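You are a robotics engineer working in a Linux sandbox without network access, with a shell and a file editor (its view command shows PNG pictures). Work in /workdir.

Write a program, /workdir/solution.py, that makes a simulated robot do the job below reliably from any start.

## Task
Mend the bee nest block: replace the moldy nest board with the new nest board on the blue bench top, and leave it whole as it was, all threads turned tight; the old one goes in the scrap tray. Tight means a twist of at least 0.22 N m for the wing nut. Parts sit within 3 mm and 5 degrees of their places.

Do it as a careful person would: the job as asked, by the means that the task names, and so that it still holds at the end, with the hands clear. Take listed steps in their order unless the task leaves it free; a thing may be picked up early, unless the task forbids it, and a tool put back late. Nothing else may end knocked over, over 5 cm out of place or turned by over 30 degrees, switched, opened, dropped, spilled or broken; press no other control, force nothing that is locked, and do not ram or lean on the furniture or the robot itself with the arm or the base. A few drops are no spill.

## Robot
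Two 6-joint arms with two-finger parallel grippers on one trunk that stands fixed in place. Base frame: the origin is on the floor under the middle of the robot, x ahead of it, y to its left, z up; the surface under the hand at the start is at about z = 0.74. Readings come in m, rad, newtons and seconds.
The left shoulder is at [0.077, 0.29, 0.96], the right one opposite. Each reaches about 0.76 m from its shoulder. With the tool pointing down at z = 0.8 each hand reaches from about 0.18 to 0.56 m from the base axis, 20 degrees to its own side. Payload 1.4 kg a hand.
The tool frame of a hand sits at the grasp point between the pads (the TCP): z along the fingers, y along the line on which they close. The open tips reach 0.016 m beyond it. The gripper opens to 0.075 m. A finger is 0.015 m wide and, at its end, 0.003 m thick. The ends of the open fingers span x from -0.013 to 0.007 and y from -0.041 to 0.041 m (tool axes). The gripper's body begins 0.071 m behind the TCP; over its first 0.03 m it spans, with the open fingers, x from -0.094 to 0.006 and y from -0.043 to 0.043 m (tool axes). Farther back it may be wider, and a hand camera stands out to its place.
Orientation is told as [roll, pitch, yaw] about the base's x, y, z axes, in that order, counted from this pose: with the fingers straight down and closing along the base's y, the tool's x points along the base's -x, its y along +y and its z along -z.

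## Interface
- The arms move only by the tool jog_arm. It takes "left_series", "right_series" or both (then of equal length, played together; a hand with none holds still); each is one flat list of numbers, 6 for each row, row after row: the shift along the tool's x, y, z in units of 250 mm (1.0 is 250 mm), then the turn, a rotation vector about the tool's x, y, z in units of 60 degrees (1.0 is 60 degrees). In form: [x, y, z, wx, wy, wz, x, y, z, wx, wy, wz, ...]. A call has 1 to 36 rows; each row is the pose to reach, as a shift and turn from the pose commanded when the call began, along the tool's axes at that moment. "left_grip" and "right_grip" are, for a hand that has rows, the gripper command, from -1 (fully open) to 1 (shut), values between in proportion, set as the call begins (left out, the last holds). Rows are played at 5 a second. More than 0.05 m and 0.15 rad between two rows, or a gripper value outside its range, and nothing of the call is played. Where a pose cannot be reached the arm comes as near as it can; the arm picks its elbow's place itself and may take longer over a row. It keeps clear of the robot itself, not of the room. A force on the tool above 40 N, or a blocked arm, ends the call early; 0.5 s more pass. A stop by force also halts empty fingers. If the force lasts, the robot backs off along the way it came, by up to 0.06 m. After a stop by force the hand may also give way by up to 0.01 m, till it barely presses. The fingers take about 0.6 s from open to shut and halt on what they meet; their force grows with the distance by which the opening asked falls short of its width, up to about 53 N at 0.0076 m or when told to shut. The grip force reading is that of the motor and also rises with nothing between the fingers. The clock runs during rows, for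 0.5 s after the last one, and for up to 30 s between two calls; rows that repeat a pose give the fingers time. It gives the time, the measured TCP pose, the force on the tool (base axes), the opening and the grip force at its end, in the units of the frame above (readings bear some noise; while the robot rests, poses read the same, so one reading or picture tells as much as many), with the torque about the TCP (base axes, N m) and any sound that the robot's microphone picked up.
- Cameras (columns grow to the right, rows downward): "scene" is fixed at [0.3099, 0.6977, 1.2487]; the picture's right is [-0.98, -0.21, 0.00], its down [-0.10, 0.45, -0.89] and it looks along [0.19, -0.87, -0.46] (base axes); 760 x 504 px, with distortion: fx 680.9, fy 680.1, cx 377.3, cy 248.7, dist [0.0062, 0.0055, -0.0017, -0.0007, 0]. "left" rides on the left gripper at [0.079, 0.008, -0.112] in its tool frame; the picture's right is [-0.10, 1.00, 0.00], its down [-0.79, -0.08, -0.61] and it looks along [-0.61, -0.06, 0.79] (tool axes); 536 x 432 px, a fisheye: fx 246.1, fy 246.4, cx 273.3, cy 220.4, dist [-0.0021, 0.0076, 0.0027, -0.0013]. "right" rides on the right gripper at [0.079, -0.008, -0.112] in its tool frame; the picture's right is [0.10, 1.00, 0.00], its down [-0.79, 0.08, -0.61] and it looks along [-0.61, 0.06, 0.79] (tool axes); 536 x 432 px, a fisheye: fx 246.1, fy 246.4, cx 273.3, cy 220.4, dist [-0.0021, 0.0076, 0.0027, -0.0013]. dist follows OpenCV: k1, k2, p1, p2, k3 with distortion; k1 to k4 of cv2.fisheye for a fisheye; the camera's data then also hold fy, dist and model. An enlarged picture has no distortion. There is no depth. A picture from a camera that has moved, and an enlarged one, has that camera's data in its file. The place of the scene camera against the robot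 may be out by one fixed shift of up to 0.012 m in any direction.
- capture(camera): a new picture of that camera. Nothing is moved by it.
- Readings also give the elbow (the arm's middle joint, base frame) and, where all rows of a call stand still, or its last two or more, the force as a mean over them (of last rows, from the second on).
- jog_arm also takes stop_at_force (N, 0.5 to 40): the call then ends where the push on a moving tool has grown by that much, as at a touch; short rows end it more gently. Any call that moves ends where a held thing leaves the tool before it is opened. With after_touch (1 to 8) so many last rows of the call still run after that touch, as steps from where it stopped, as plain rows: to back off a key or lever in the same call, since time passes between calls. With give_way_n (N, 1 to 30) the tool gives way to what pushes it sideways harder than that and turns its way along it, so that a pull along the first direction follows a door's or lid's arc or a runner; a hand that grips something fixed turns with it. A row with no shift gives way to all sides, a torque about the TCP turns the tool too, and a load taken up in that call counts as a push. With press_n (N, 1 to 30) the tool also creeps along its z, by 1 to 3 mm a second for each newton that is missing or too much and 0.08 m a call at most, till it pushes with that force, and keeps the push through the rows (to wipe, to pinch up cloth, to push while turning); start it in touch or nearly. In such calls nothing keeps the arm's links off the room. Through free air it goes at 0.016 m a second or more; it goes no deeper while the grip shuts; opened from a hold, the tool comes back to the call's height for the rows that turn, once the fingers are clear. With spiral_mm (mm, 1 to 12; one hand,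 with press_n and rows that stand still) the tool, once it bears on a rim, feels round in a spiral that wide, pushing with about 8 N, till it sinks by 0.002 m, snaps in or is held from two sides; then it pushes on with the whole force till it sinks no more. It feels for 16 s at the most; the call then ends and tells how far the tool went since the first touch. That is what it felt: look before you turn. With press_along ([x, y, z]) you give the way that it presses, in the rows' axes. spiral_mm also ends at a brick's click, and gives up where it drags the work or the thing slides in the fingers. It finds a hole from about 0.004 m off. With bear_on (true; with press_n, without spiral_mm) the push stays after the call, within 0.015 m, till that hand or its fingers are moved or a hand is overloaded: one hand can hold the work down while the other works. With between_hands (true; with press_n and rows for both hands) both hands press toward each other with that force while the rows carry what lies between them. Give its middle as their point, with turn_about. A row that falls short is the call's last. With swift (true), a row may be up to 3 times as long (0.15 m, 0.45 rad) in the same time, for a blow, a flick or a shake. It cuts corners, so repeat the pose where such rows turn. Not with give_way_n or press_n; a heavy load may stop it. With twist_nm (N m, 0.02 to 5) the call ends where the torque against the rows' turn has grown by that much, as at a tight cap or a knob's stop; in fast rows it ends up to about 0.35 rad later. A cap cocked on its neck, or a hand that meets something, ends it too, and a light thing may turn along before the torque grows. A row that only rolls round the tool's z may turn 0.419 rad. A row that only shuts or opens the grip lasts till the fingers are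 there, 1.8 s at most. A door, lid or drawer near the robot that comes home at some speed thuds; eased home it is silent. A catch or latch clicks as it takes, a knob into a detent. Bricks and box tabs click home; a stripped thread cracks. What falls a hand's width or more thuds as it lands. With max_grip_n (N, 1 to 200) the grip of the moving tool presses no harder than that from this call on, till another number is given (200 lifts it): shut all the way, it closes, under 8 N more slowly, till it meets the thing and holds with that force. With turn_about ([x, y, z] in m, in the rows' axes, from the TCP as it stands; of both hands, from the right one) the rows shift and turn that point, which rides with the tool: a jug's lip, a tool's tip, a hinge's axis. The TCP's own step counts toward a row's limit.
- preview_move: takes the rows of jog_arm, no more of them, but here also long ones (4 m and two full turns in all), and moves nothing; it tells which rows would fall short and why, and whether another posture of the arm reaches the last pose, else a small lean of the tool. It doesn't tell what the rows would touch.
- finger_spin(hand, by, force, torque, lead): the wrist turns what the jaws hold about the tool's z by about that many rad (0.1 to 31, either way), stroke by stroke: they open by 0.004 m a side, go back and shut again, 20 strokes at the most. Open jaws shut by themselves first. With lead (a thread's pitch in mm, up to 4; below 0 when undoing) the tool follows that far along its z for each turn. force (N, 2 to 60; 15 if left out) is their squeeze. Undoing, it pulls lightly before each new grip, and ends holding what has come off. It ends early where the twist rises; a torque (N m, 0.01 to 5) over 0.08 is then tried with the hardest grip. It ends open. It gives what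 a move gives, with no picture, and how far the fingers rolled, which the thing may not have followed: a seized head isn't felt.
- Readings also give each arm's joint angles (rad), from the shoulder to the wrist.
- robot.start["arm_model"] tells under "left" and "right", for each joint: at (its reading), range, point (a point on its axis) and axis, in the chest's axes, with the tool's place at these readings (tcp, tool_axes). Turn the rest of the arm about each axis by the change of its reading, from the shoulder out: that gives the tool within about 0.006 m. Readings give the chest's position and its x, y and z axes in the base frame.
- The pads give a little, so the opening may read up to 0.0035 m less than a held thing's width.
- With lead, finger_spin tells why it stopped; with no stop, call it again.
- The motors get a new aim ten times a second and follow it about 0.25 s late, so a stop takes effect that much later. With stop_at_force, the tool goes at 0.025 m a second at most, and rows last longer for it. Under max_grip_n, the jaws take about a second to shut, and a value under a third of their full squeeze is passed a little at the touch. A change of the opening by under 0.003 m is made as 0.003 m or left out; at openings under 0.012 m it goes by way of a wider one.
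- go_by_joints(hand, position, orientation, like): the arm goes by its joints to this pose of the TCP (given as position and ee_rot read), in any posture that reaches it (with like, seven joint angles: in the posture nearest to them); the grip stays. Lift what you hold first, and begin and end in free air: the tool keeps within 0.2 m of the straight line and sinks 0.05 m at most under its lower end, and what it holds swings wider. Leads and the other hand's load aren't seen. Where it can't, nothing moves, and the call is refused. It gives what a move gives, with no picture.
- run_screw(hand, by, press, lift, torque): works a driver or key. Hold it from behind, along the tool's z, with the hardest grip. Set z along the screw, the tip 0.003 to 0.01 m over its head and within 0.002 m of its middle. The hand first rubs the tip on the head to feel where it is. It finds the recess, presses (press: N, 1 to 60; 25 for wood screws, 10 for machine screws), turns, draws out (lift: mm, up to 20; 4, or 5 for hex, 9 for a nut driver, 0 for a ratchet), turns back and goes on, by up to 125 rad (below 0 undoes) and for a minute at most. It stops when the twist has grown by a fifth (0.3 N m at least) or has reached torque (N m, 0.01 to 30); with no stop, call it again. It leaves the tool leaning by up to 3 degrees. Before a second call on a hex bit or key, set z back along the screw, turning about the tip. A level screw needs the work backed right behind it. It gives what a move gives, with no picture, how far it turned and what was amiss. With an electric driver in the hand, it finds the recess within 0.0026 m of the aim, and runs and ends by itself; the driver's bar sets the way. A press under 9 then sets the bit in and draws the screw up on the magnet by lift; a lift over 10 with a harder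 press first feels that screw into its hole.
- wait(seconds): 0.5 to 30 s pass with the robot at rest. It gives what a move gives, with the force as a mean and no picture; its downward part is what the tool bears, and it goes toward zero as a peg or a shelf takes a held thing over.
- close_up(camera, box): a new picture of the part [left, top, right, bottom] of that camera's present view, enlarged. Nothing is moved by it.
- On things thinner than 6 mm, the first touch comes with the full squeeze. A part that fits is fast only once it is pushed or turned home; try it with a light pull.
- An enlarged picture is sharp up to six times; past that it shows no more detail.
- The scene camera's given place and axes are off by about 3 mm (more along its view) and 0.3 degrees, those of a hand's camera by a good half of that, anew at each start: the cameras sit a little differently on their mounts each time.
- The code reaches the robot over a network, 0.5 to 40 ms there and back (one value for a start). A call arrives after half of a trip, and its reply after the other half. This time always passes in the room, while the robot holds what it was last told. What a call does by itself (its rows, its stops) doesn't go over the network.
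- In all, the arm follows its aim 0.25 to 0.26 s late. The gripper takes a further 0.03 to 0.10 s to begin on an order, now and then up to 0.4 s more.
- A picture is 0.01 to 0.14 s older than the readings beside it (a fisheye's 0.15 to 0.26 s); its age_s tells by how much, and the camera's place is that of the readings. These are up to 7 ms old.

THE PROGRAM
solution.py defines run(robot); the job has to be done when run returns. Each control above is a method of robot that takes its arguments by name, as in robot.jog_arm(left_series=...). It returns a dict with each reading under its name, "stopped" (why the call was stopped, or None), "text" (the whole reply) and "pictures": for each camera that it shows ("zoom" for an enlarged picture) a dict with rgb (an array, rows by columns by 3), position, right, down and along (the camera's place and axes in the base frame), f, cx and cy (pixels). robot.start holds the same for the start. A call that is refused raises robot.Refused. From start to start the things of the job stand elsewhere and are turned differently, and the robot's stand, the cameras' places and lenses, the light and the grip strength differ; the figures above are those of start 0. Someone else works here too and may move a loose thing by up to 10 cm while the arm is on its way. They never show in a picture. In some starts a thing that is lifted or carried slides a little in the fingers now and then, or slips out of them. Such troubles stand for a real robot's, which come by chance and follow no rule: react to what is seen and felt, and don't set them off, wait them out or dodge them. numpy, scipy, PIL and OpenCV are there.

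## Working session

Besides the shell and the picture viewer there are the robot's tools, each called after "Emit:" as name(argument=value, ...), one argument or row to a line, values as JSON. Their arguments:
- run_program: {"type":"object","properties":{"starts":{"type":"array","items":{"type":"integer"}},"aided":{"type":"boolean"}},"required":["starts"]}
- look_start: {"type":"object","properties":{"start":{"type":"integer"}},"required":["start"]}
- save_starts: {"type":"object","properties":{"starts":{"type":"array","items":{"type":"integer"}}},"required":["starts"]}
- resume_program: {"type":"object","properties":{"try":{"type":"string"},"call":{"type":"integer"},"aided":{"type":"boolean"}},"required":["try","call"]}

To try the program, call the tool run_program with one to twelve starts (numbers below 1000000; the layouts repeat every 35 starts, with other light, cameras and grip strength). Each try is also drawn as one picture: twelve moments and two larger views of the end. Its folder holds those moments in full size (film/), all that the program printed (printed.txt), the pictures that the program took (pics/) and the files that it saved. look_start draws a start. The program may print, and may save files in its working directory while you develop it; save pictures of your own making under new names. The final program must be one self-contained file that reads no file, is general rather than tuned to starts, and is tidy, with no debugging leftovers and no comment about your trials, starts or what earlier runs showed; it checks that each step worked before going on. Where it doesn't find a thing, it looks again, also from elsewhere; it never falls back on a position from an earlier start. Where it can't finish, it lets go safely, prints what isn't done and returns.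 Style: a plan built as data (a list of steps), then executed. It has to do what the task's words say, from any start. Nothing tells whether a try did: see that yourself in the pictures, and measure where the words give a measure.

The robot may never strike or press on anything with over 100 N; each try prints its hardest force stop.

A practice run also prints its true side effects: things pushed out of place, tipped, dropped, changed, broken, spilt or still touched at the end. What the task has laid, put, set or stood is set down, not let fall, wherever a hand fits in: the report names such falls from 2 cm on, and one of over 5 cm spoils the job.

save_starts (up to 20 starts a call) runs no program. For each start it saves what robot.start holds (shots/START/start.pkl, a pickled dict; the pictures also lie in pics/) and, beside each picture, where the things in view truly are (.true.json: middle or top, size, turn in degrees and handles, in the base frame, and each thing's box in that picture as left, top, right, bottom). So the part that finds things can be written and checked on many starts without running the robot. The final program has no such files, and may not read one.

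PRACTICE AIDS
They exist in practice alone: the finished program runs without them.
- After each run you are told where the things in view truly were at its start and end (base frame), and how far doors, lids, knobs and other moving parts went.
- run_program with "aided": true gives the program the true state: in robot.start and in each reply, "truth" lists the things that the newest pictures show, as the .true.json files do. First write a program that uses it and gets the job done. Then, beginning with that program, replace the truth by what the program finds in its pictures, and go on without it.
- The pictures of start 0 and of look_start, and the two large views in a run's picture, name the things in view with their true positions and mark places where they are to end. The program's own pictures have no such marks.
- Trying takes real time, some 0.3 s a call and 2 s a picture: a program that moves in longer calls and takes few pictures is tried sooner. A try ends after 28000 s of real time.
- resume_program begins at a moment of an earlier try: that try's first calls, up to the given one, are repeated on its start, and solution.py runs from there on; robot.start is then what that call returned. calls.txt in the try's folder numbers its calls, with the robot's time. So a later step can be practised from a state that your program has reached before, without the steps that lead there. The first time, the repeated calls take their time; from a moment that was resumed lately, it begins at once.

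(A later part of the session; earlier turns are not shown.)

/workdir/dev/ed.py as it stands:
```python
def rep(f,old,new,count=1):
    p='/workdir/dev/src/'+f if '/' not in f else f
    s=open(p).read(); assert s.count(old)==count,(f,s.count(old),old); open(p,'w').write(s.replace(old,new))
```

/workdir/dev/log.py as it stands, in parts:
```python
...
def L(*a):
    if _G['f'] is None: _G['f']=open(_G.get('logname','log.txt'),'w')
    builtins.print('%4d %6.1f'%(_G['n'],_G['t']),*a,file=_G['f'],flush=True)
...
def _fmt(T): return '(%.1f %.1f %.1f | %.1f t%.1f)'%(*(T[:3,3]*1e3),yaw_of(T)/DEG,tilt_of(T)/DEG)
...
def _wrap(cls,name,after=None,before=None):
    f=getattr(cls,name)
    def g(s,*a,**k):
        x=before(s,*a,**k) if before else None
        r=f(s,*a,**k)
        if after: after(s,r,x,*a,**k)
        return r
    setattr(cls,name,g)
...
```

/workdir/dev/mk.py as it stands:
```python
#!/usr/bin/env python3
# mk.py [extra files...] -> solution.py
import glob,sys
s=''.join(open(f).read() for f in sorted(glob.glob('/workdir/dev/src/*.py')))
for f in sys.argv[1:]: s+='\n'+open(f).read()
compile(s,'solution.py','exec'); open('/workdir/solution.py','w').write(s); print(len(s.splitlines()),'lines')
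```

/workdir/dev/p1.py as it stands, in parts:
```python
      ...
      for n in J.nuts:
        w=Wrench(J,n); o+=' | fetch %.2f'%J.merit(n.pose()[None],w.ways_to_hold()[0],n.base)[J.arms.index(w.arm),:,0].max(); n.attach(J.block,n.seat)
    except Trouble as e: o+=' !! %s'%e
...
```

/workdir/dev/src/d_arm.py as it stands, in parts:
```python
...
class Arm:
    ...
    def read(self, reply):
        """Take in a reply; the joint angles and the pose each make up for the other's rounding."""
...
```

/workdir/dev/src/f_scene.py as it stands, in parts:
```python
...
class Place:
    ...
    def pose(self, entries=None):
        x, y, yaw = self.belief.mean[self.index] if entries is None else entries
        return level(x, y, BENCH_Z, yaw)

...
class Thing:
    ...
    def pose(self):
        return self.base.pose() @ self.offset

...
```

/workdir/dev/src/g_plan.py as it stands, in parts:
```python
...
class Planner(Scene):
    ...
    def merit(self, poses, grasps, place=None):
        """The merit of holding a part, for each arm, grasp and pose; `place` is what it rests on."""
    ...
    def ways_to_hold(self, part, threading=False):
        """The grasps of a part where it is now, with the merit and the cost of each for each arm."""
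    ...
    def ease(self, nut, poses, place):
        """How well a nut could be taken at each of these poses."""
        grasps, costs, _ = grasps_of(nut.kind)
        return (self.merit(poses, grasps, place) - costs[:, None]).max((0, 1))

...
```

```bash
cd /workdir/dev && cat src/h_*.py; cat log.py
```

```text
# ---------------------------------------------------------------- handling

HOVER = 4.5 * MM
AIMS = np.array([(0, 0, 0), (0, 0, 0), (0, 0, 0), (1, 0, 0), (-1, 0, 0), (0, 1, 0), (0, -1, 0),
                 (0, 0, 14), (0, 0, -14), (2, 0, 0), (-2, 0, 0)]) * MM


class Hands(Planner):
    """Taking, carrying and putting down. Each method checks its work and raises Trouble if it failed."""

    def park(self, arm):
        goal = hand_over(level(0.2, 0.42 * arm.sign, 0.99, 30 * DEG * arm.sign))
        if distance(arm.pose(), goal) > 50 * MM:
            arm.run_along(self.best_trail(arm, goal), FAST)

    def travel(self, arm, goal):
        self.park(next(other for other in self.arms if other is not arm))
        arm.run_along(self.best_trail(arm, goal), STEADY if self.held(arm) else FAST)
        if distance(arm.pose(), goal) > 35 * MM:
            arm.relax()
            raise Trouble(f"something holds the {arm.side} arm back")

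    def open_hand(self, arm):
        if arm.opening < FULL_OPENING - 2 * MM:
            arm.grip(FULL_OPENING)

    def withdraw(self, arm, height):
        """Go straight up, by this much or as far as the arm reaches."""
        poses = np.array([raised(arm.pose(), share * height) for share in np.linspace(1, 0, 11)])
        arm.line(poses[(arm.slack(poses) > min(0, arm.slack(poses[-1]) - 0.01)).argmax()], STEADY / 2)

    def close_on(self, arm, part, grasp):
        """Bring the fingers round a standing part and shut them."""
        witness, planned = self.foot if part.base is self.block else part, part.pose()
        self.failed_grasps.append(planned @ grasp)
        self.open_hand(arm)
        self.travel(arm, raised(planned @ grasp, self.headroom(planned, part.base)))
        self.look(arm, witness, 2 * MM)
        if distance(planned, part.pose()) > 25 * MM:
            raise Trouble(f"{part.name} has moved")
        arm.line(raised(part.pose() @ grasp, 22 * MM), STEADY / 2)
        self.look(arm, witness)
        arm.line(part.pose() @ grasp)
        self.look(arm, witness, 0.5 * MM)
        goal = part.pose() @ grasp
        if distance(arm.pose(), goal) > BLOCKED or not arm.settle(goal, 1.3 * MM):
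            raise Trouble(f"the fingers did not get round {part.name}")
        if part.kind == "toppled":
            arm.dip(6 * MM)
        arm.grip(0)

    def grasp(self, arm, part, grasp):
        self.close_on(arm, part, grasp)
        if abs(arm.opening - part.size[1]) > 5 * MM:
            (self.foot if part.base is self.block else part).missing = True
            raise Trouble(f"the fingers missed {part.name}")
        self.failed_grasps.pop()

    def take(self, arm, part, grasp):
        """Lift a part clear of where it is, unless it is in the hand already."""
        if part.base is arm:
            return
        place = part.base
        self.grasp(arm, part, grasp)
        offset = inv(arm.pose()) @ part.pose()
        offset[1, 3] = 0
        part.attach(arm, offset)
        if place is self.block:
            self.glide(part, ROD_TOP + 3 * MM)
        self.withdraw(arm, 14 * MM if place is self.block else 35 * MM)
        self.gauge_held(part)

    def lower(self, part, target):
        """Lower a held part until it rests at about this pose."""
        arm = part.base
        for gap in (22 * MM, 6 * MM):
            arm.line(raised(target, gap) @ inv(part.offset), rest=1)
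            if part.pose()[2, 3] > target[2, 3] + gap + 7 * MM:
                raise Trouble(f"something is in the way of {part.name}")
        arm.settle(raised(target, 6 * MM) @ inv(part.offset), 3 * MM)
        for depth in np.array([4, 8, 12]) * MM:
            arm.line(raised(target, -depth) @ inv(part.offset), CREEP, push=TOUCH)
            if part.pose()[2, 3] - target[2, 3] + depth > 2.5 * MM:
                return
        raise Trouble(f"nothing bears {part.name}")

    def set_down(self, part, target):
        """Stand a held part at a pose, and see that it stays there."""
        arm = part.base
        self.travel(arm, raised(target, 40 * MM) @ inv(part.offset))
        self.gauge_held(part)
        self.lower(part, target)
        self.check_grip(part)
        resting = level(*part.pose()[:2, 3], target[2, 3], yaw_of(part.pose()))
        arm.relax()
        arm.grip(FULL_OPENING)
        if tilt_of(target) > 30 * DEG:
            part.kind, resting = "nut", self.fallen(part, part.pose() @ ON_SIDE)
        self.put(part, resting, 2 * MM)
        self.withdraw(arm, 40 * MM)
        self.look(arm, part, 2 * MM)

    def lay_down(self, part, onward=None):
        """Move a part to a free spot of the bench."""
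        _, arm, grasp, spot = self.best_spot(part, onward)
        self.take(arm, part, grasp)
        self.set_down(part, spot)

    def on_rods(self, part, height):
        """The tool's pose with a held part in line with the rods, the way round that it is now."""
        turn = yaw_of(part.pose()) - yaw_of(self.block.pose())
        turn -= 0 if part.kind == "nut" else wrap(turn, np.pi)
        return self.block.pose() @ level(part.seat[0, 3], 0, height, turn) @ inv(part.offset)

    def glide(self, part, height):
        """Slide a held part up or down the rods, in short steps, never forcing it."""
        arm, way, sticking = part.base, np.sign(height - self.height_of(part)), 0
        while way * (height - self.height_of(part)) > 2.5 * MM:
            before = self.height_of(part)
            step = 13 * MM if way > 0 else min(before - height, 13 * MM)
            arm.line(self.on_rods(part, before + way * step), SLOW, push=TOUCH, rest=1)
            if way * (self.height_of(part) - before) < step / 2 - 1.5 * MM:
                arm.relax()
                sticking += 1
                if sticking > 6:
                    raise Trouble(f"{part.name} sticks on the rods")
                self.sight(part)

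    def sight(self, part):
        """Measure how a held part sits in the fingers and where the block is."""
        arm = part.base
        self.gauge_held(part)
        self.look(arm, self.foot)

    def line_up(self, part, aim):
        """Bring a held part to where a dip lands its holes on the tips of the rods."""
        arm = part.base
        goal = self.on_rods(part, ROD_TOP - 0.5 * MM) @ part.offset @ level(aim[0], aim[1], 0, aim[2])
        holes = [(0, 0, 0)] if part.kind == "nut" else [(-ROD_X, 0, 0), (ROD_X, 0, 0)]
        tolerance = np.array([0.1, 0.1, 0.1, 15, 15, 50 if part.kind == "nut" else 2]) * MM
        for _ in range(8):
            drop = part.pose()[2, 3] - goal[2, 3]
            landing = arm.chain.forward(arm.dipped(drop)) @ part.offset
            miss = np.linalg.norm((carry(landing, holes) - carry(goal, holes))[:, :2], axis=1).max()
            if miss < 0.45 * MM and 1.5 * MM < drop < 9 * MM and tilt_of(landing) < 1.5 * DEG:
                break
            by_wrist = arm.chain.approach(arm.dipped(drop), goal, tolerance, np.array([1e-5, 1, 1e-5, 1, 1, 1]),
                                          part.offset)
            if tilt_of(arm.chain.forward(by_wrist) @ part.offset) > 1.2 * DEG or not 2.5 * MM < drop < 9 * MM:
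                posture = arm.chain.inverse(goal @ inv(part.offset))
                posture[1] += HOVER / arm.chain.jacobian(posture)[2, 1]
                arm.line(arm.chain.forward(posture), rest=1)
            else:
                by_wrist[:3] = arm.joints()[:3]
                arm.follow(by_wrist[None], push=TOUCH)
        return part.pose()[2, 3] - goal[2, 3]

    def slips_on(self, part):
        """Whether light dips take a held part from the tips of the rods down onto them."""
        for k in range(8):
            before = self.height_of(part)
            part.base.dip(3.5 * MM)
            if self.height_of(part) < ROD_TOP - 4.5 * MM:
                return True
            if k and self.height_of(part) > before - 0.6 * MM:
                break
        return False

    def thread(self, part, target, height):
        """Take a held part over the rods, turned like the target, and down them to a height."""
        arm = part.base
        self.travel(arm, raised(target, BENCH_Z + ROD_TOP + 18 * MM - target[2, 3]) @ inv(part.offset))
        self.sight(part)
        arm.line(self.on_rods(part, ROD_TOP + HOVER + 1.5 * MM))
        for aim in AIMS:
            self.line_up(part, aim)
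            self.sight(part)
            arm.dip(self.line_up(part, aim) + 3 * MM)
            if self.slips_on(part):
                break
            arm.dip(self.height_of(part) - ROD_TOP - HOVER)
        else:
            raise Trouble(f"{part.name} does not go onto the rods")
        self.glide(part, height + 2 * MM)
        arm.line(self.on_rods(part, height - 3 * MM), CREEP, push=TOUCH)
        self.check_grip(part)

    def bring(self, part, targets, place):
        """Get a part into a hand that can take it to one of the targets, and give that target."""
        merit, arm, grasp, target = self.best_transfer(part, targets, place)
        if merit < 0.25:
            detour, other, first_grasp, spot = self.best_spot(part, self.ways_onward(part, targets, place))
            if detour > merit + 0.1:
                self.take(other, part, first_grasp)
                self.set_down(part, spot)
                merit, arm, grasp, target = self.best_transfer(part, targets, place)
        if merit < -0.25:
            raise Trouble(f"no hand can take {part.name} to its place")
        self.take(arm, part, grasp)
        return target

    def drag_clear(self, nut):
        """Draw a nut that lies in a tight spot along the bench, to where there is room."""
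        arm, grasp, end = self.best_drag(nut)
        self.close_on(arm, nut, grasp)
        arm.line(raised(end @ grasp, 2 * MM))
        self.put(nut, end, 5 * MM)
        self.open_hand(arm)
        self.withdraw(arm, 60 * MM)
        self.look(arm, nut, 5 * MM)

    def stand_up(self, nut):
        """See that a loose nut stands upright and within reach.

        One that lies on its side is taken by the tips of its wings and rolled until it tips onto its foot.
        """
        if nut.base not in self.arms and self.height_of(nut) < 2 * MM and self.ease(nut, nut.pose()[None], nut.base) < 0.2:
            self.drag_clear(nut)
        if nut.kind == "toppled":
            rolled = turned(pose((0, 0, 3.5 * MM), (0, -43 * DEG, 0)), 90 * DEG) @ inv(ON_SIDE)
            self.set_down(nut, self.bring(nut, both_ways(self.free_spots(nut, 45 * MM)[:1000:7]) @ rolled, None))

    def shift_block(self, place):
        """Carry the bolted block, just off the bench, to a place."""
        roof = self.layers[-1]
        grasps, costs, _ = grasps_of("roof")
        ends = np.array([roof.pose(), place.pose() @ roof.offset])
        merit = self.merit(ends, grasps, self.block).min(2) - costs - 8 * np.abs(grasps[:, 0, 3])
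        a, g = np.unravel_index(merit.argmax(), merit.shape)
        arm = self.arms[a]
        self.grasp(arm, roof, grasps[g])
        offset = inv(arm.pose()) @ self.block.pose()
        try:
            arm.line(raised(arm.pose(), 5 * MM), CREEP, push=BLOCK_WEIGHT * UP)
            arm.line(raised(place.pose(), 5 * MM) @ inv(offset), SLOW, push=BLOCK_WEIGHT * UP)
            arm.settle(raised(place.pose(), 3 * MM) @ inv(offset), 1.5 * MM, push=BLOCK_WEIGHT * UP)
            arm.line(raised(place.pose(), -2 * MM) @ inv(offset), CREEP, push=TOUCH)
        finally:
            self.block.move(arm.pose() @ offset)
            self.block.loosen(2 * MM)
        self.open_hand(arm)
        self.withdraw(arm, 45 * MM)
        self.look(arm, self.foot, 2 * MM)


# ---------------------------------------------------------------- turning a wing nut

QUARTER = 90 * DEG
LOOSEN, TIGHTEN = 1, -1
LIGHT_GRIP = NUT[1] - 4 * MM
TIGHT_READING = 0.4  # N m at the wrist: the 0.22 that is asked for, the joint's own friction and a margin


class Wrench:
    """A hand that turns a nut in half turns. Headings are counted from the middle of its stroke."""

    def __init__(self, hands, nut):
        self.hands, self.nut = hands, nut
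        _, self.arm, self.grasp, self.middle = hands.best_wrench(hands.block.pose() @ nut.seat)

    def ways_to_hold(self):
        """The grasps with which this hand can bring the nut to its rod, with their merits and costs."""
        merits = np.where([[arm is self.arm] * 2 for arm in self.hands.arms], 1.0, -9.0)
        return both_ways(np.eye(4)) @ self.grasp, merits, np.zeros(2)

    def rise(self):
        return self.hands.height_of(self.nut) - SEAT

    def heading(self):
        return wrap(yaw_of(self.arm.pose() @ inv(self.grasp)) - self.middle)

    def nut_at(self, heading, rise):
        return level(*(self.hands.block.pose() @ self.nut.seat)[:3, 3] + rise * UP, self.middle + heading)

    def tool(self, heading, rise):
        return self.nut_at(heading, rise) @ self.grasp

    def start(self, way):
        """The heading, as far back as can be, at which the fingers fit beside the wings."""
        wings = way * (yaw_of(self.nut.pose()) - self.middle)
        return way * max(wrap(wings + 30 * DEG, np.pi) - 30 * DEG, -QUARTER)

    def sweep(self, heading, pace, lead=0.0, **options):
        first, rise = self.heading(), self.rise()
        turns = eased(abs(heading - first) / pace) * (heading - first)
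        poses = [self.tool(first + turn, rise + lead * turn / (2 * np.pi)) for turn in turns]
        return self.arm.follow(self.arm.chain.inverse(poses), **options)

    def come(self, way):
        """Bring the open fingers round the nut."""
        self.hands.open_hand(self.arm)
        self.hands.travel(self.arm, self.tool(self.start(way), self.rise() + 35 * MM))
        self.hands.look(self.arm, self.hands.foot, 2 * MM)
        self.hands.gauge_nut(self.arm, self.nut, search=True)
        self.arm.line(self.tool(self.heading(), self.rise()))

    def engage(self, way, opening):
        """Swing the open fingers back and close them on the nut."""
        self.hands.open_hand(self.arm)
        for _ in range(3):
            if abs(self.start(way) - self.heading()) > 12 * DEG:
                self.sweep(self.start(way), 0.3)
            self.hands.gauge_nut(self.arm, self.nut)
            if abs(self.start(way) - self.heading()) <= 12 * DEG:
                break
        self.arm.settle(self.tool(self.heading(), self.rise()), 1.3 * MM, rest=1)
        self.arm.grip(opening)
        if abs(self.arm.opening - NUT[1]) > 5 * MM:
            raise Trouble(f"the fingers missed {self.nut.name}")

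    def turn(self, heading, pace, push, **options):
        """Turn the gripped nut, pushing it up or down the while; False if the twist stopped it."""
        first = self.heading()
        done = self.sweep(heading, pace, PITCH, rest=1, push=push * UP, **options)
        turn = self.heading() - first
        self.nut.offset = turned(raised(self.nut.offset, PITCH * turn / (2 * np.pi)), turn)
        return done

    def comes_free(self):
        """Pull lightly at the gripped nut; whether it slides up its rod while the block stays down."""
        hands, arm, low = self.hands, self.arm, self.arm.pose()
        arm.line(raised(low, 7 * MM), CREEP, push=TOUCH)
        if arm.pose()[2, 3] - low[2, 3] < 3.5 * MM:
            return False
        fit = hands.fit(arm, hands.foot, hands.block.pose(), six(2 * MM, 0.015))
        return not fit or carry(arm.camera() @ fit.pose, [self.nut.seat[:3, 3]])[0, 2] < BENCH_Z + SEAT + 3 * MM

    def unscrew(self):
        """Turn the nut off its thread and lift it from the rod."""
        self.come(LOOSEN)
        for _ in range(24):
            seated = self.rise() < 0.9 * MM
            self.engage(LOOSEN, 0 if seated else LIGHT_GRIP)
            held, last = inv(self.arm.pose()) @ self.nut.pose(), self.rise() > THREAD_LENGTH - 0.7 * MM
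            self.turn(QUARTER, 0.12 if seated else 0.2, -8 * seated, twist_nm=0.8)
            if last and self.comes_free():
                self.nut.attach(self.arm, held)
                self.arm.grip(0)
                self.hands.glide(self.nut, ROD_TOP + 3 * MM)
                self.hands.withdraw(self.arm, 14 * MM)
                return self.hands.gauge_held(self.nut)
        raise Trouble(f"{self.nut.name} does not come off")

    def start_thread(self):
        """Set the held nut on its rod and give it a first half turn."""
        self.hands.thread(self.nut, self.nut_at(QUARTER, 0), SEAT + THREAD_LENGTH)
        turn = yaw_of(self.nut.pose()) - yaw_of(self.hands.block.pose())
        self.nut.attach(self.hands.block, level(self.nut.seat[0, 3], 0, SEAT + THREAD_LENGTH, turn))
        self.arm.grip(LIGHT_GRIP)
        self.turn(-QUARTER, 0.2, -2.5, twist_nm=0.2)

    def run_down(self):
        """Turn the nut down until it touches the roof."""
        for _ in range(24):
            self.engage(TIGHTEN, LIGHT_GRIP)
            if self.rise() > 1.0 * MM:
                self.turn(-QUARTER, 0.2, -2.5 * (self.rise() > THREAD_LENGTH - 1.2 * MM), twist_nm=0.2)
            elif not self.turn(-QUARTER, 0.08, -6, twist_nm=0.1):
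                return
        raise Trouble(f"{self.nut.name} does not run down")

    def tighten(self):
        """Turn the seated nut on in small steps, pressing so that the block holds still, until it is tight."""
        for _ in range(5):
            self.engage(TIGHTEN, 0)
            heading, twists = self.heading() - 5 * DEG, [0, 0]
            while heading > -SWEEP:
                self.turn(heading, 0.1, -12)
                twists.append(abs(self.arm.twist))
                if np.mean(twists[-3:]) > TIGHT_READING or np.mean(twists[-2:]) > 1.15 * TIGHT_READING:
                    return
                heading -= (10 if len(twists) > 4 and twists[-1] < 0.28 else 4) * DEG
        raise Trouble(f"{self.nut.name} does not get tight")

    def leave(self):
        self.arm.relax()
        self.hands.open_hand(self.arm)
        self.hands.gauge_nut(self.arm, self.nut)
        self.hands.withdraw(self.arm, 35 * MM)
        if self.rise() > 1.2 * MM:
            raise Trouble(f"{self.nut.name} is not down on the roof")
# ---- development logging (never part of the final program)
import sys, pickle, time, traceback, builtins
np.set_printoptions(precision=1,suppress=True,linewidth=220)
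_G={'photos':[],'t':0.0,'n':0,'replies':[],'f':None,'truth':{},'t0':time.time(),'job':None}
def L(*a):
    if _G['f'] is None: _G['f']=open(_G.get('logname','log.txt'),'w')
    builtins.print('%4d %6.1f'%(_G['n'],_G['t']),*a,file=_G['f'],flush=True)
def print(*a):
    L('##',*a)
    e=sys.exc_info()[1]
    if e is not None and not isinstance(e,Trouble): L('EXC',traceback.format_exc()[-900:])
    if not str(a[0]).startswith('done'): builtins.print('%d %.0fs'%(_G['n'],_G['t']),*a)
    if not _G.get('replay'): pickle.dump(_G['replies'],open('replies.pkl','wb')); pickle.dump(_G['photos'],open('photos.pkl','wb'))
class _Rec:
    def __init__(s,r): s.r=r; s.Refused=r.Refused; s.start=r.start; _G['replies'].append(('start',{},r.start))
    def __getattr__(s,name):
        def call(**k):
            try: rep=getattr(s.r,name)(**k)
            except s.r.Refused as e:
                _G['replies'].append((name,k,str(e))); L('REFUSED',name,e); raise
            _G['n']+=1; _G['t']=rep.get('t',_G['t'])
            slim={a:b for a,b in rep.items() if a!='pictures'}
            slim['pictures']={c:{**{a:b for a,b in p.items() if a!='rgb'},'sum':int(np.asarray(p['rgb'],np.int64).sum())} for c,p in rep.get('pictures',{}).items()}
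            _G['replies'].append((name,k,slim))
            if rep.get('truth'): _G['truth']=rep['truth']
            if rep.get('stopped'): L('STOP',rep['stopped'][:150])
            for l in rep.get('text','').split('\n'):
                if any(w in l for w in('sound','hear','thud','click','crack')): L('SOUND',l[:150])
            return rep
        return call
def _fmt(T): return '(%.1f %.1f %.1f | %.1f t%.1f)'%(*(T[:3,3]*1e3),yaw_of(T)/DEG,tilt_of(T)/DEG)
def _true(thing):
    key={'foot':'foot','board':'nest board','roof':'roof','nut':'wing nut','toppled':'wing nut','tray':'scrap tray'}[thing.kind]
    if thing.base is None: return ''
    c=carry(thing.pose(),[[0,0,(ROD_TOP if thing.kind=='foot' else thing.size[2])/2]])[0]
    T=[t for t in _G['truth'] if key in t['name'] and 'centre' in t]
    if not T: return ''
    t=min(T,key=lambda t:np.linalg.norm(t['centre']-c))
    return 'TRUE d%s yaw %.0f tilt %s'%((t['centre']-c)*1e3,wrap((t['yaw']+(0 if thing.kind=='nut' else 90))*DEG-yaw_of(thing.pose()),np.pi)/DEG,t['tilt'])
def _wrap(cls,name,after=None,before=None):
    f=getattr(cls,name)
    def g(s,*a,**k):
        x=before(s,*a,**k) if before else None
        r=f(s,*a,**k)
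        if after: after(s,r,x,*a,**k)
        return r
    setattr(cls,name,g)
_fs=fit_shape
def fit_shape(picture,shape,guess,spread):
    r=_fs(picture,shape,guess,spread); _G.setdefault('fits',[]).append((r,picture,shape,guess)); return r
def _fit_after(s,r,x,arm,thing,T,spread,*a,**k):
    F=[f for f in _G['fits'] if f[0]]; b=max(F,key=lambda f:f[0].quality,default=None)
    L('   fit',thing.name+'~'*(thing.kind=='toppled'),arm.side[0],*(('q %.2f n %d'%(b[0].quality,len(b[0].hits)),'d',as_six(inv(b[3])@b[0].pose)*1e3,'sd',np.sqrt(np.diag(b[0].covariance))*1e3) if b else ['none']),'' if r else 'FAILED')
    if 'hook' in _G: _G['hook'](s,arm,thing,T,spread,b,r)
_wrap(Scene,'fit',_fit_after,lambda s,*a,**k:_G.__setitem__('fits',[]))
_wrap(Scene,'learn',lambda s,r,x,arm,thing,fit:L('   learn s %.0f'%s.belief.surprise,_fmt(thing.pose()),_true(thing),'' if r else 'REJECTED'))
_wrap(Scene,'gauge_held',lambda s,r,x,p,*a:L('  held',p.name,'moved',as_six(inv(x)@p.offset)*1e3,'w %.1f'%(p.base.opening*1e3),_fmt(p.pose()),_true(p)),lambda s,p,*a:p.offset)
_wrap(Scene,'gauge_nut',lambda s,r,x,arm,n,**k:L('  nut rise %.2f'%((n.offset[2,3]-SEAT)*1e3),'yaw %.0f'%(yaw_of(n.pose())/DEG),_true(n)))
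_wrap(Scene,'shades',lambda s,r,x,arm:L('shades',np.round(r*100)))
_wrap(Arm,'find_fingers',lambda s,r,x:L('fingers',s.side,r,s.belief.mean[s.mount]*1e3))
_wrap(Arm,'line',lambda s,r,x,goal,*a,**k:L('    line',s.side[0],'go',x,'err',twist(goal,s.pose())*1e3),lambda s,goal,*a,**k:twist(s.pose(),goal)[:3]*1e3)
_wrap(Arm,'dip',lambda s,r,x,d:L('    dip %.1f went'%(d*1e3),twist(x,s.pose())*1e3),lambda s,d:s.pose())
_wrap(Arm,'grip',lambda s,r,x,o:L('    grip %.0f -> %.1f'%(o*1e3,s.opening*1e3),'F',s.reply[s.side+'_gripper_force'],'moved',twist(x,s.pose())*1e3),lambda s,o:s.pose())
_wrap(Hands,'travel',lambda s,r,x,arm,goal:L('  travel',arm.side[0],_fmt(arm.pose()),'err',twist(goal,arm.pose())*1e3))
def _lu(s,r,x,p,aim):
    arm=p.base; land=inv(s.block.pose())@arm.chain.forward(arm.dipped(r))@p.offset
    L('  line_up calls',_G['n']-x,'drop %.1f'%(r*1e3),'aim',aim*1e3,'landing',_fmt(land))
_wrap(Hands,'line_up',_lu,lambda s,*a:_G['n'])
_wrap(Planner,'best_transfer',lambda s,r,x,p,*a,**k:L(' transfer',p.name,'%.2f'%r[0],*((r[1].side,'grasp',_fmt(r[2]),_fmt(r[3])) if r[1] else ())))
_wrap(Planner,'best_spot',lambda s,r,x,p,*a,**k:L(' spot',p.name,'%.2f'%r[0],r[1].side,'grasp',_fmt(r[2]),_fmt(r[3])))
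_wrap(Planner,'best_work_pose',lambda s,r,x:L(' work pose',_fmt(s.block.pose()),_fmt(r),'%.2f'%s.work_merit(r)))
_wrap(Wrench,'turn',lambda s,r,x,h,pace,push,**k:L('  turn %.0f -> %.0f'%(x/DEG,s.heading()/DEG),'push',push,'T %.2f'%s.arm.twist,'w %.1f'%(s.arm.opening*1e3),'err',twist(s.tool(s.heading(),s.rise()),s.arm.pose())*1e3,'' if r else 'TWIST'),lambda s,*a,**k:s.heading())
_wrap(Wrench,'comes_free',lambda s,r,x:L('  free?',r,'%.1f'%((s.arm.pose()[2,3]-x)*1e3)),lambda s:s.arm.pose()[2,3])
def _photo(s,r,x,*a,**k):
    j=_G['job']; _G['photos'].append(dict(k=len(_G['replies'])-1,side=s.side,camera=s.camera(),tool=s.pose(),opening=s.opening,whole=not a,things={t.name:(t.kind,t.pose(),t.base is j.block,t.base in j.arms) for t in j.known()}))
_wrap(Arm,'photo',_photo)
_wrap(Scene,'spot',lambda s,r,x,arm,t,v:L(' spot?',t.name,arm.side,r,_fmt(t.pose()) if r else '',_true(t) if r else ''))
_wrap(Scene,'spot_on_rods',lambda s,r,x,arm,t:L(' on rods?',t.name,r,_fmt(t.pose()),_true(t)))
_wrap(Scene,'lose',lambda s,r,x,t:L(' lose',t.name,_fmt(x),'->',_fmt(t.pose()),'block' if t.base is s.block else ''),lambda s,t:t.pose())
_wrap(Job,'__init__',lambda s,r,x,robot:_G.__setitem__('job',s))
_run=run
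def run(robot):
    try: _run(_Rec(robot))
    except Exception:
        print('CRASH',traceback.format_exc()[-700:])
    print('end real %.0f s'%(time.time()-_G['t0']))
```

```bash
cd /workdir/dev && python3 - <<'E'
from ed import rep
rep('p1.py',"o+=' | fetch %.2f'%J.merit(n.pose()[None],w.ways_to_hold()[0],n.base)[J.arms.index(w.arm),:,0].max();","o+=' | fetch %.2f ease %.2f'%(J.merit(n.pose()[None],w.ways_to_hold()[0],n.base)[J.arms.index(w.arm),:,0].max(),J.ease(n,n.pose()[None],n.base)[0]);") if False else None
s=open('p1.py').read()
s=s.replace("o+=' | fetch %.2f'%J.merit(n.pose()[None],w.ways_to_hold()[0],n.base)[J.arms.index(w.arm),:,0].max();","o+=' | fetch %.2f ease %.2f'%(J.merit(n.pose()[None],w.ways_to_hold()[0],n.base)[J.arms.index(w.arm),:,0].max(),J.ease(n,n.pose()[None],n.base)[0]);")
open('p1.py','w').write(s)
E
(python3 p1.py $(seq 0 2 34) > /tmp/p1a.txt 2>&1 &) ; python3 p1.py $(seq 1 2 33) > /tmp/p1b.txt 2>&1; sleep 20; cat /tmp/p1a.txt /tmp/p1b.txt | sort -n | sed -e 's/([^)]*)//g' -e 's/ t[0-9.]*//g' -e 's/  */ /g'
```

```text
0 wm 0.75 ->[0. 0.] 0.75 | n l0.94 | n r0.94 | pile l0.75 l0.86 l0.86 |ray r1.00 | l0.86 | l0.86 | l0.86 | l0.86 | fetch 1.00 ease 0.99 | fetch 1.00 ease 0.99
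1 wm 1.07 ->[0. 0.] 1.07 | n l0.94 | n l0.94 | pile l0.84 l1.00 l1.00 |ray l1.00 | l1.00 | l1.00 | l1.00 | l1.00 | fetch 1.00 ease 0.99 | fetch 1.00 ease 0.99
2 wm 1.07 ->[0. 0.] 1.07 | n l0.94 | n l0.94 | pile l0.84 l1.00 l1.00 |ray r1.00 | l0.31 | l1.00 | l1.00 | l1.00 | fetch 1.00 ease 0.99 | fetch 1.00 ease 0.99
3 wm 1.07 ->[0. 0.] 1.07 | n l0.94 | n l0.94 | pile l0.51 l1.00 l1.00 |ray r1.00 | l1.00 | l1.00 | l1.00 | l1.00 | fetch 1.00 ease 0.99 | fetch 1.00 ease 0.99
4 wm 1.00 ->[0. 0.] 1.00 | n r0.94 | n r0.94 | pile r0.94 r1.00 r1.00 |ray r1.00 | l0.59 | r1.00 | r1.00 | r1.00 | fetch 1.00 ease 0.97 | fetch 1.00 ease 0.99
5 wm -1.01 ->[-30. 0.] 0.85 | n l0.94 | n l0.93 | pile l0.84 l1.00 l1.00 |ray r1.00 | l1.00 | l1.00 | l1.00 | l1.00 | fetch 1.00 ease 0.97 | fetch 1.00 ease 0.99
6 wm 1.00 ->[0. 0.] 1.00 | n r0.94 | n r0.94 | pile r0.94 r1.00 r1.00 |ray r1.00 | l0.59 | r1.00 | r1.00 | r1.00 | fetch 1.00 ease 0.97 | fetch 1.00 ease 0.99
7 wm 1.07 ->[0. 0.] 1.07 | n l0.94 | n r0.94 | pile l0.90 l1.00 l1.00 |ray r1.00 | l1.00 | l1.00 | l1.00 | l1.00 | fetch 1.00 ease 0.99 | fetch 1.00 ease 0.99
8 wm 1.07 ->[0. 0.] 1.07 | n l0.94 | n l0.94 | pile l0.86 l1.00 l1.00 |ray r1.00 | l1.00 | l1.00 | l1.00 | l1.00 | fetch 1.00 ease 0.99 | fetch 1.00 ease 0.99
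9 wm 1.07 ->[0. 0.] 1.07 | n l0.94 | n l0.89 | pile l0.87 l1.00 l1.00 |ray r1.00 | l0.40 | l1.00 | l1.00 | l1.00 | fetch 1.00 ease 0.99 | fetch 1.00 ease 0.99
10 wm -1.01 ->[-50. 0.] 1.00 | n r0.94 | n r0.94 | pile r0.91 r1.00 r0.85 |ray r1.00 | l0.61 | r0.85 | r1.00 | r1.00 | fetch 1.00 ease 0.97 | fetch 1.00 ease 0.99
11 wm 1.07 ->[0. 0.] 1.07 | n l0.94 | n r0.94 | pile l0.89 l1.00 l1.00 |ray r1.00 | l1.00 | l1.00 | l1.00 | l1.00 | fetch 1.00 ease 0.99 | fetch 1.00 ease 0.99
12 wm -1.01 ->[-50. 0.] 1.00 | n r0.94 | n r0.94 | pile r0.82 r1.00 r1.00 |ray r1.00 | r1.00 | r1.00 | r1.00 | r1.00 | fetch 1.00 ease 0.99 | fetch 1.00 ease 0.99
13 wm 1.07 ->[0. 0.] 1.07 | n l0.94 | n l0.83 | pile l0.88 l1.00 l1.00 |ray r1.00 | l0.83 | l1.00 | l1.00 | l1.00 | fetch 1.00 ease 0.99 | fetch 0.85 ease 0.85
14 wm -1.01 ->[-30. 0.] 0.84 | n l0.94 | n l0.93 | pile l0.75 l1.00 l1.00 |ray r1.00 | l1.00 | l0.94 | l1.00 | l1.00 | fetch 1.00 ease 0.97 | fetch 1.00 ease 0.99
15 wm -0.88 ->[-20. 20.] 0.92 | n l0.94 | n r0.94 | pile l0.79 l1.00 l1.00 |ray r1.00 | l0.90 | l0.90 | l0.90 | l0.90 | fetch 1.00 ease 0.99 | fetch 1.00 ease 0.99
16 wm -0.53 ->[-20. -20.] 0.86 | n l0.94 | n l0.93 | pile l0.87 l1.00 l1.00 |ray r1.00 | l1.00 | l1.00 | l1.00 | l1.00 | fetch 1.00 ease 0.97 | fetch 1.00 ease 0.99
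17 wm 1.07 ->[0. 0.] 1.07 | n l0.94 | n l0.94 | pile l0.87 l1.00 l1.00 |ray r1.00 | l1.00 | l1.00 | l1.00 | l1.00 | fetch 1.00 ease 0.99 | fetch 0.95 ease 0.92
18 wm -0.53 ->[-20. -20.] 0.86 | n l0.94 | n l0.93 | pile l0.76 l1.00 l1.00 |ray l1.00 | l0.51 | l1.00 | l1.00 | l1.00 | fetch 1.00 ease 0.99 | fetch 1.00 ease 0.99
19 wm 1.07 ->[0. 0.] 1.07 | n l0.94 | n r0.94 | pile l0.90 l1.00 l1.00 |ray r1.00 | l1.00 | l1.00 | l1.00 | l1.00 | fetch 1.00 ease 0.99 | fetch 1.00 ease 0.99
20 wm 1.07 ->[0. 0.] 1.07 | n l0.94 | n r0.94 | pile l0.88 l1.00 l1.00 |ray r1.00 | l1.00 | l1.00 | l1.00 | l1.00 | fetch 1.00 ease 0.99 | fetch 1.00 ease 0.99
21 wm 1.07 ->[0. 0.] 1.07 | n l0.94 | n l0.93 | pile l0.85 l1.00 l1.00 |ray r1.00 | l1.00 | l1.00 | l1.00 | l1.00 | fetch 1.00 ease 0.99 | fetch 1.00 ease 0.99
22 wm -1.01 ->[-50. 0.] 1.00 | n r0.94 | n r0.94 | pile r0.91 r1.00 r0.88 |ray r1.00 | l0.59 | r0.88 | r1.00 | r1.00 | fetch 1.00 ease 0.97 | fetch 1.00 ease 0.99
23 wm 1.07 ->[0. 0.] 1.07 | n l0.94 | n l0.93 | pile l0.91 l1.00 l1.00 |ray r1.00 | l1.00 | l1.00 | l1.00 | l1.00 | fetch 1.00 ease 0.99 | fetch 1.00 ease 0.99
24 wm 1.07 ->[0. 0.] 1.07 | n l0.94 | n l0.94 | pile l0.89 l1.00 l1.00 |ray r1.00 | l1.00 | l1.00 | l1.00 | l1.00 | fetch 1.00 ease 0.99 | fetch 1.00 ease 0.99
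25 wm -1.01 ->[-90. 40.] 0.93 | n l0.90 | n r0.94 | pile l0.77 l1.00 l1.00 |ray r1.00 | l1.00 | l1.00 | l1.00 | l1.00 | fetch 1.00 ease 0.99 | fetch 1.00 ease 0.99
26 wm -1.01 ->[-40. 30.] 0.94 | n l0.94 | n l0.93 | pile r0.84 r1.00 r1.00 |ray r1.00 | l1.00 | r1.00 | r1.00 | r1.00 | fetch 1.00 ease 0.99 | fetch 1.00 ease 0.99
27 wm 1.02 ->[0. 0.] 1.02 | n r0.94 | n r0.94 | pile r0.94 r1.00 r1.00 |ray r1.00 | l0.60 | r1.00 | r1.00 | r1.00 | fetch 1.00 ease 0.97 | fetch 1.00 ease 0.99
28 wm 0.74 ->[0. 0.] 0.74 | n l0.94 | n r0.94 | pile l0.74 l0.86 l0.86 |ray r1.00 | l0.86 | l0.86 | l0.86 | l0.86 | fetch 1.00 ease 0.99 | fetch 1.00 ease 0.97
29 wm 0.74 ->[0. 0.] 0.74 | n l0.94 | n r0.94 | pile r0.85 r1.00 r1.00 |ray r1.00 | l0.86 | r1.00 | r1.00 | r1.00 | fetch 1.00 ease 0.99 | fetch 1.00 ease 0.97
30 wm 1.00 ->[0. 0.] 1.00 | n r0.94 | n r0.94 | pile r0.89 r0.99 r1.00 |ray r1.00 | l0.35 | r1.00 | r0.99 | r1.00 | fetch 1.00 ease 0.97 | fetch 1.00 ease 0.99
31 wm 1.01 ->[0. 0.] 1.01 | n r0.94 | n r0.94 | pile r0.94 r1.00 r1.00 |ray r1.00 | l0.60 | r1.00 | r1.00 | r1.00 | fetch 1.00 ease 0.99 | fetch 1.00 ease 0.99
32 wm 1.07 ->[0. 0.] 1.07 | n l0.94 | n l0.83 | pile l0.91 l1.00 l1.00 |ray r1.00 | l1.00 | l1.00 | l1.00 | l1.00 | fetch 1.00 ease 0.99 | fetch 0.85 ease 0.85
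33 wm 1.07 ->[0. 0.] 1.07 | n l0.94 | n l0.93 | pile l0.91 l1.00 l1.00 |ray r1.00 | l1.00 | l1.00 | l1.00 | l1.00 | fetch 1.00 ease 0.99 | fetch 1.00 ease 0.99
34 wm 1.07 ->[0. 0.] 1.07 | n l0.94 | n l0.94 | pile l0.86 l1.00 l1.00 |ray r1.00 | l1.00 | l1.00 | l1.00 | l1.00 | fetch 1.00 ease 0.99 | fetch 1.00 ease 0.99
```

```bash
cd /workdir/dev && python3 - <<'E'
s=open('log.py').read()
if 'best_drag' not in s:
    s=s.replace("_wrap(Planner,'best_work_pose'","_wrap(Planner,'best_drag',lambda s,r,x,n:L(' drag',n.name,r[0].side,'grasp',_fmt(r[1]),_fmt(n.pose()),'->',_fmt(r[2])))\n_wrap(Planner,'best_work_pose'")
    open('log.py','w').write(s)
E
python3 mk.py log.py x5.py
```

```text
2134 lines
```

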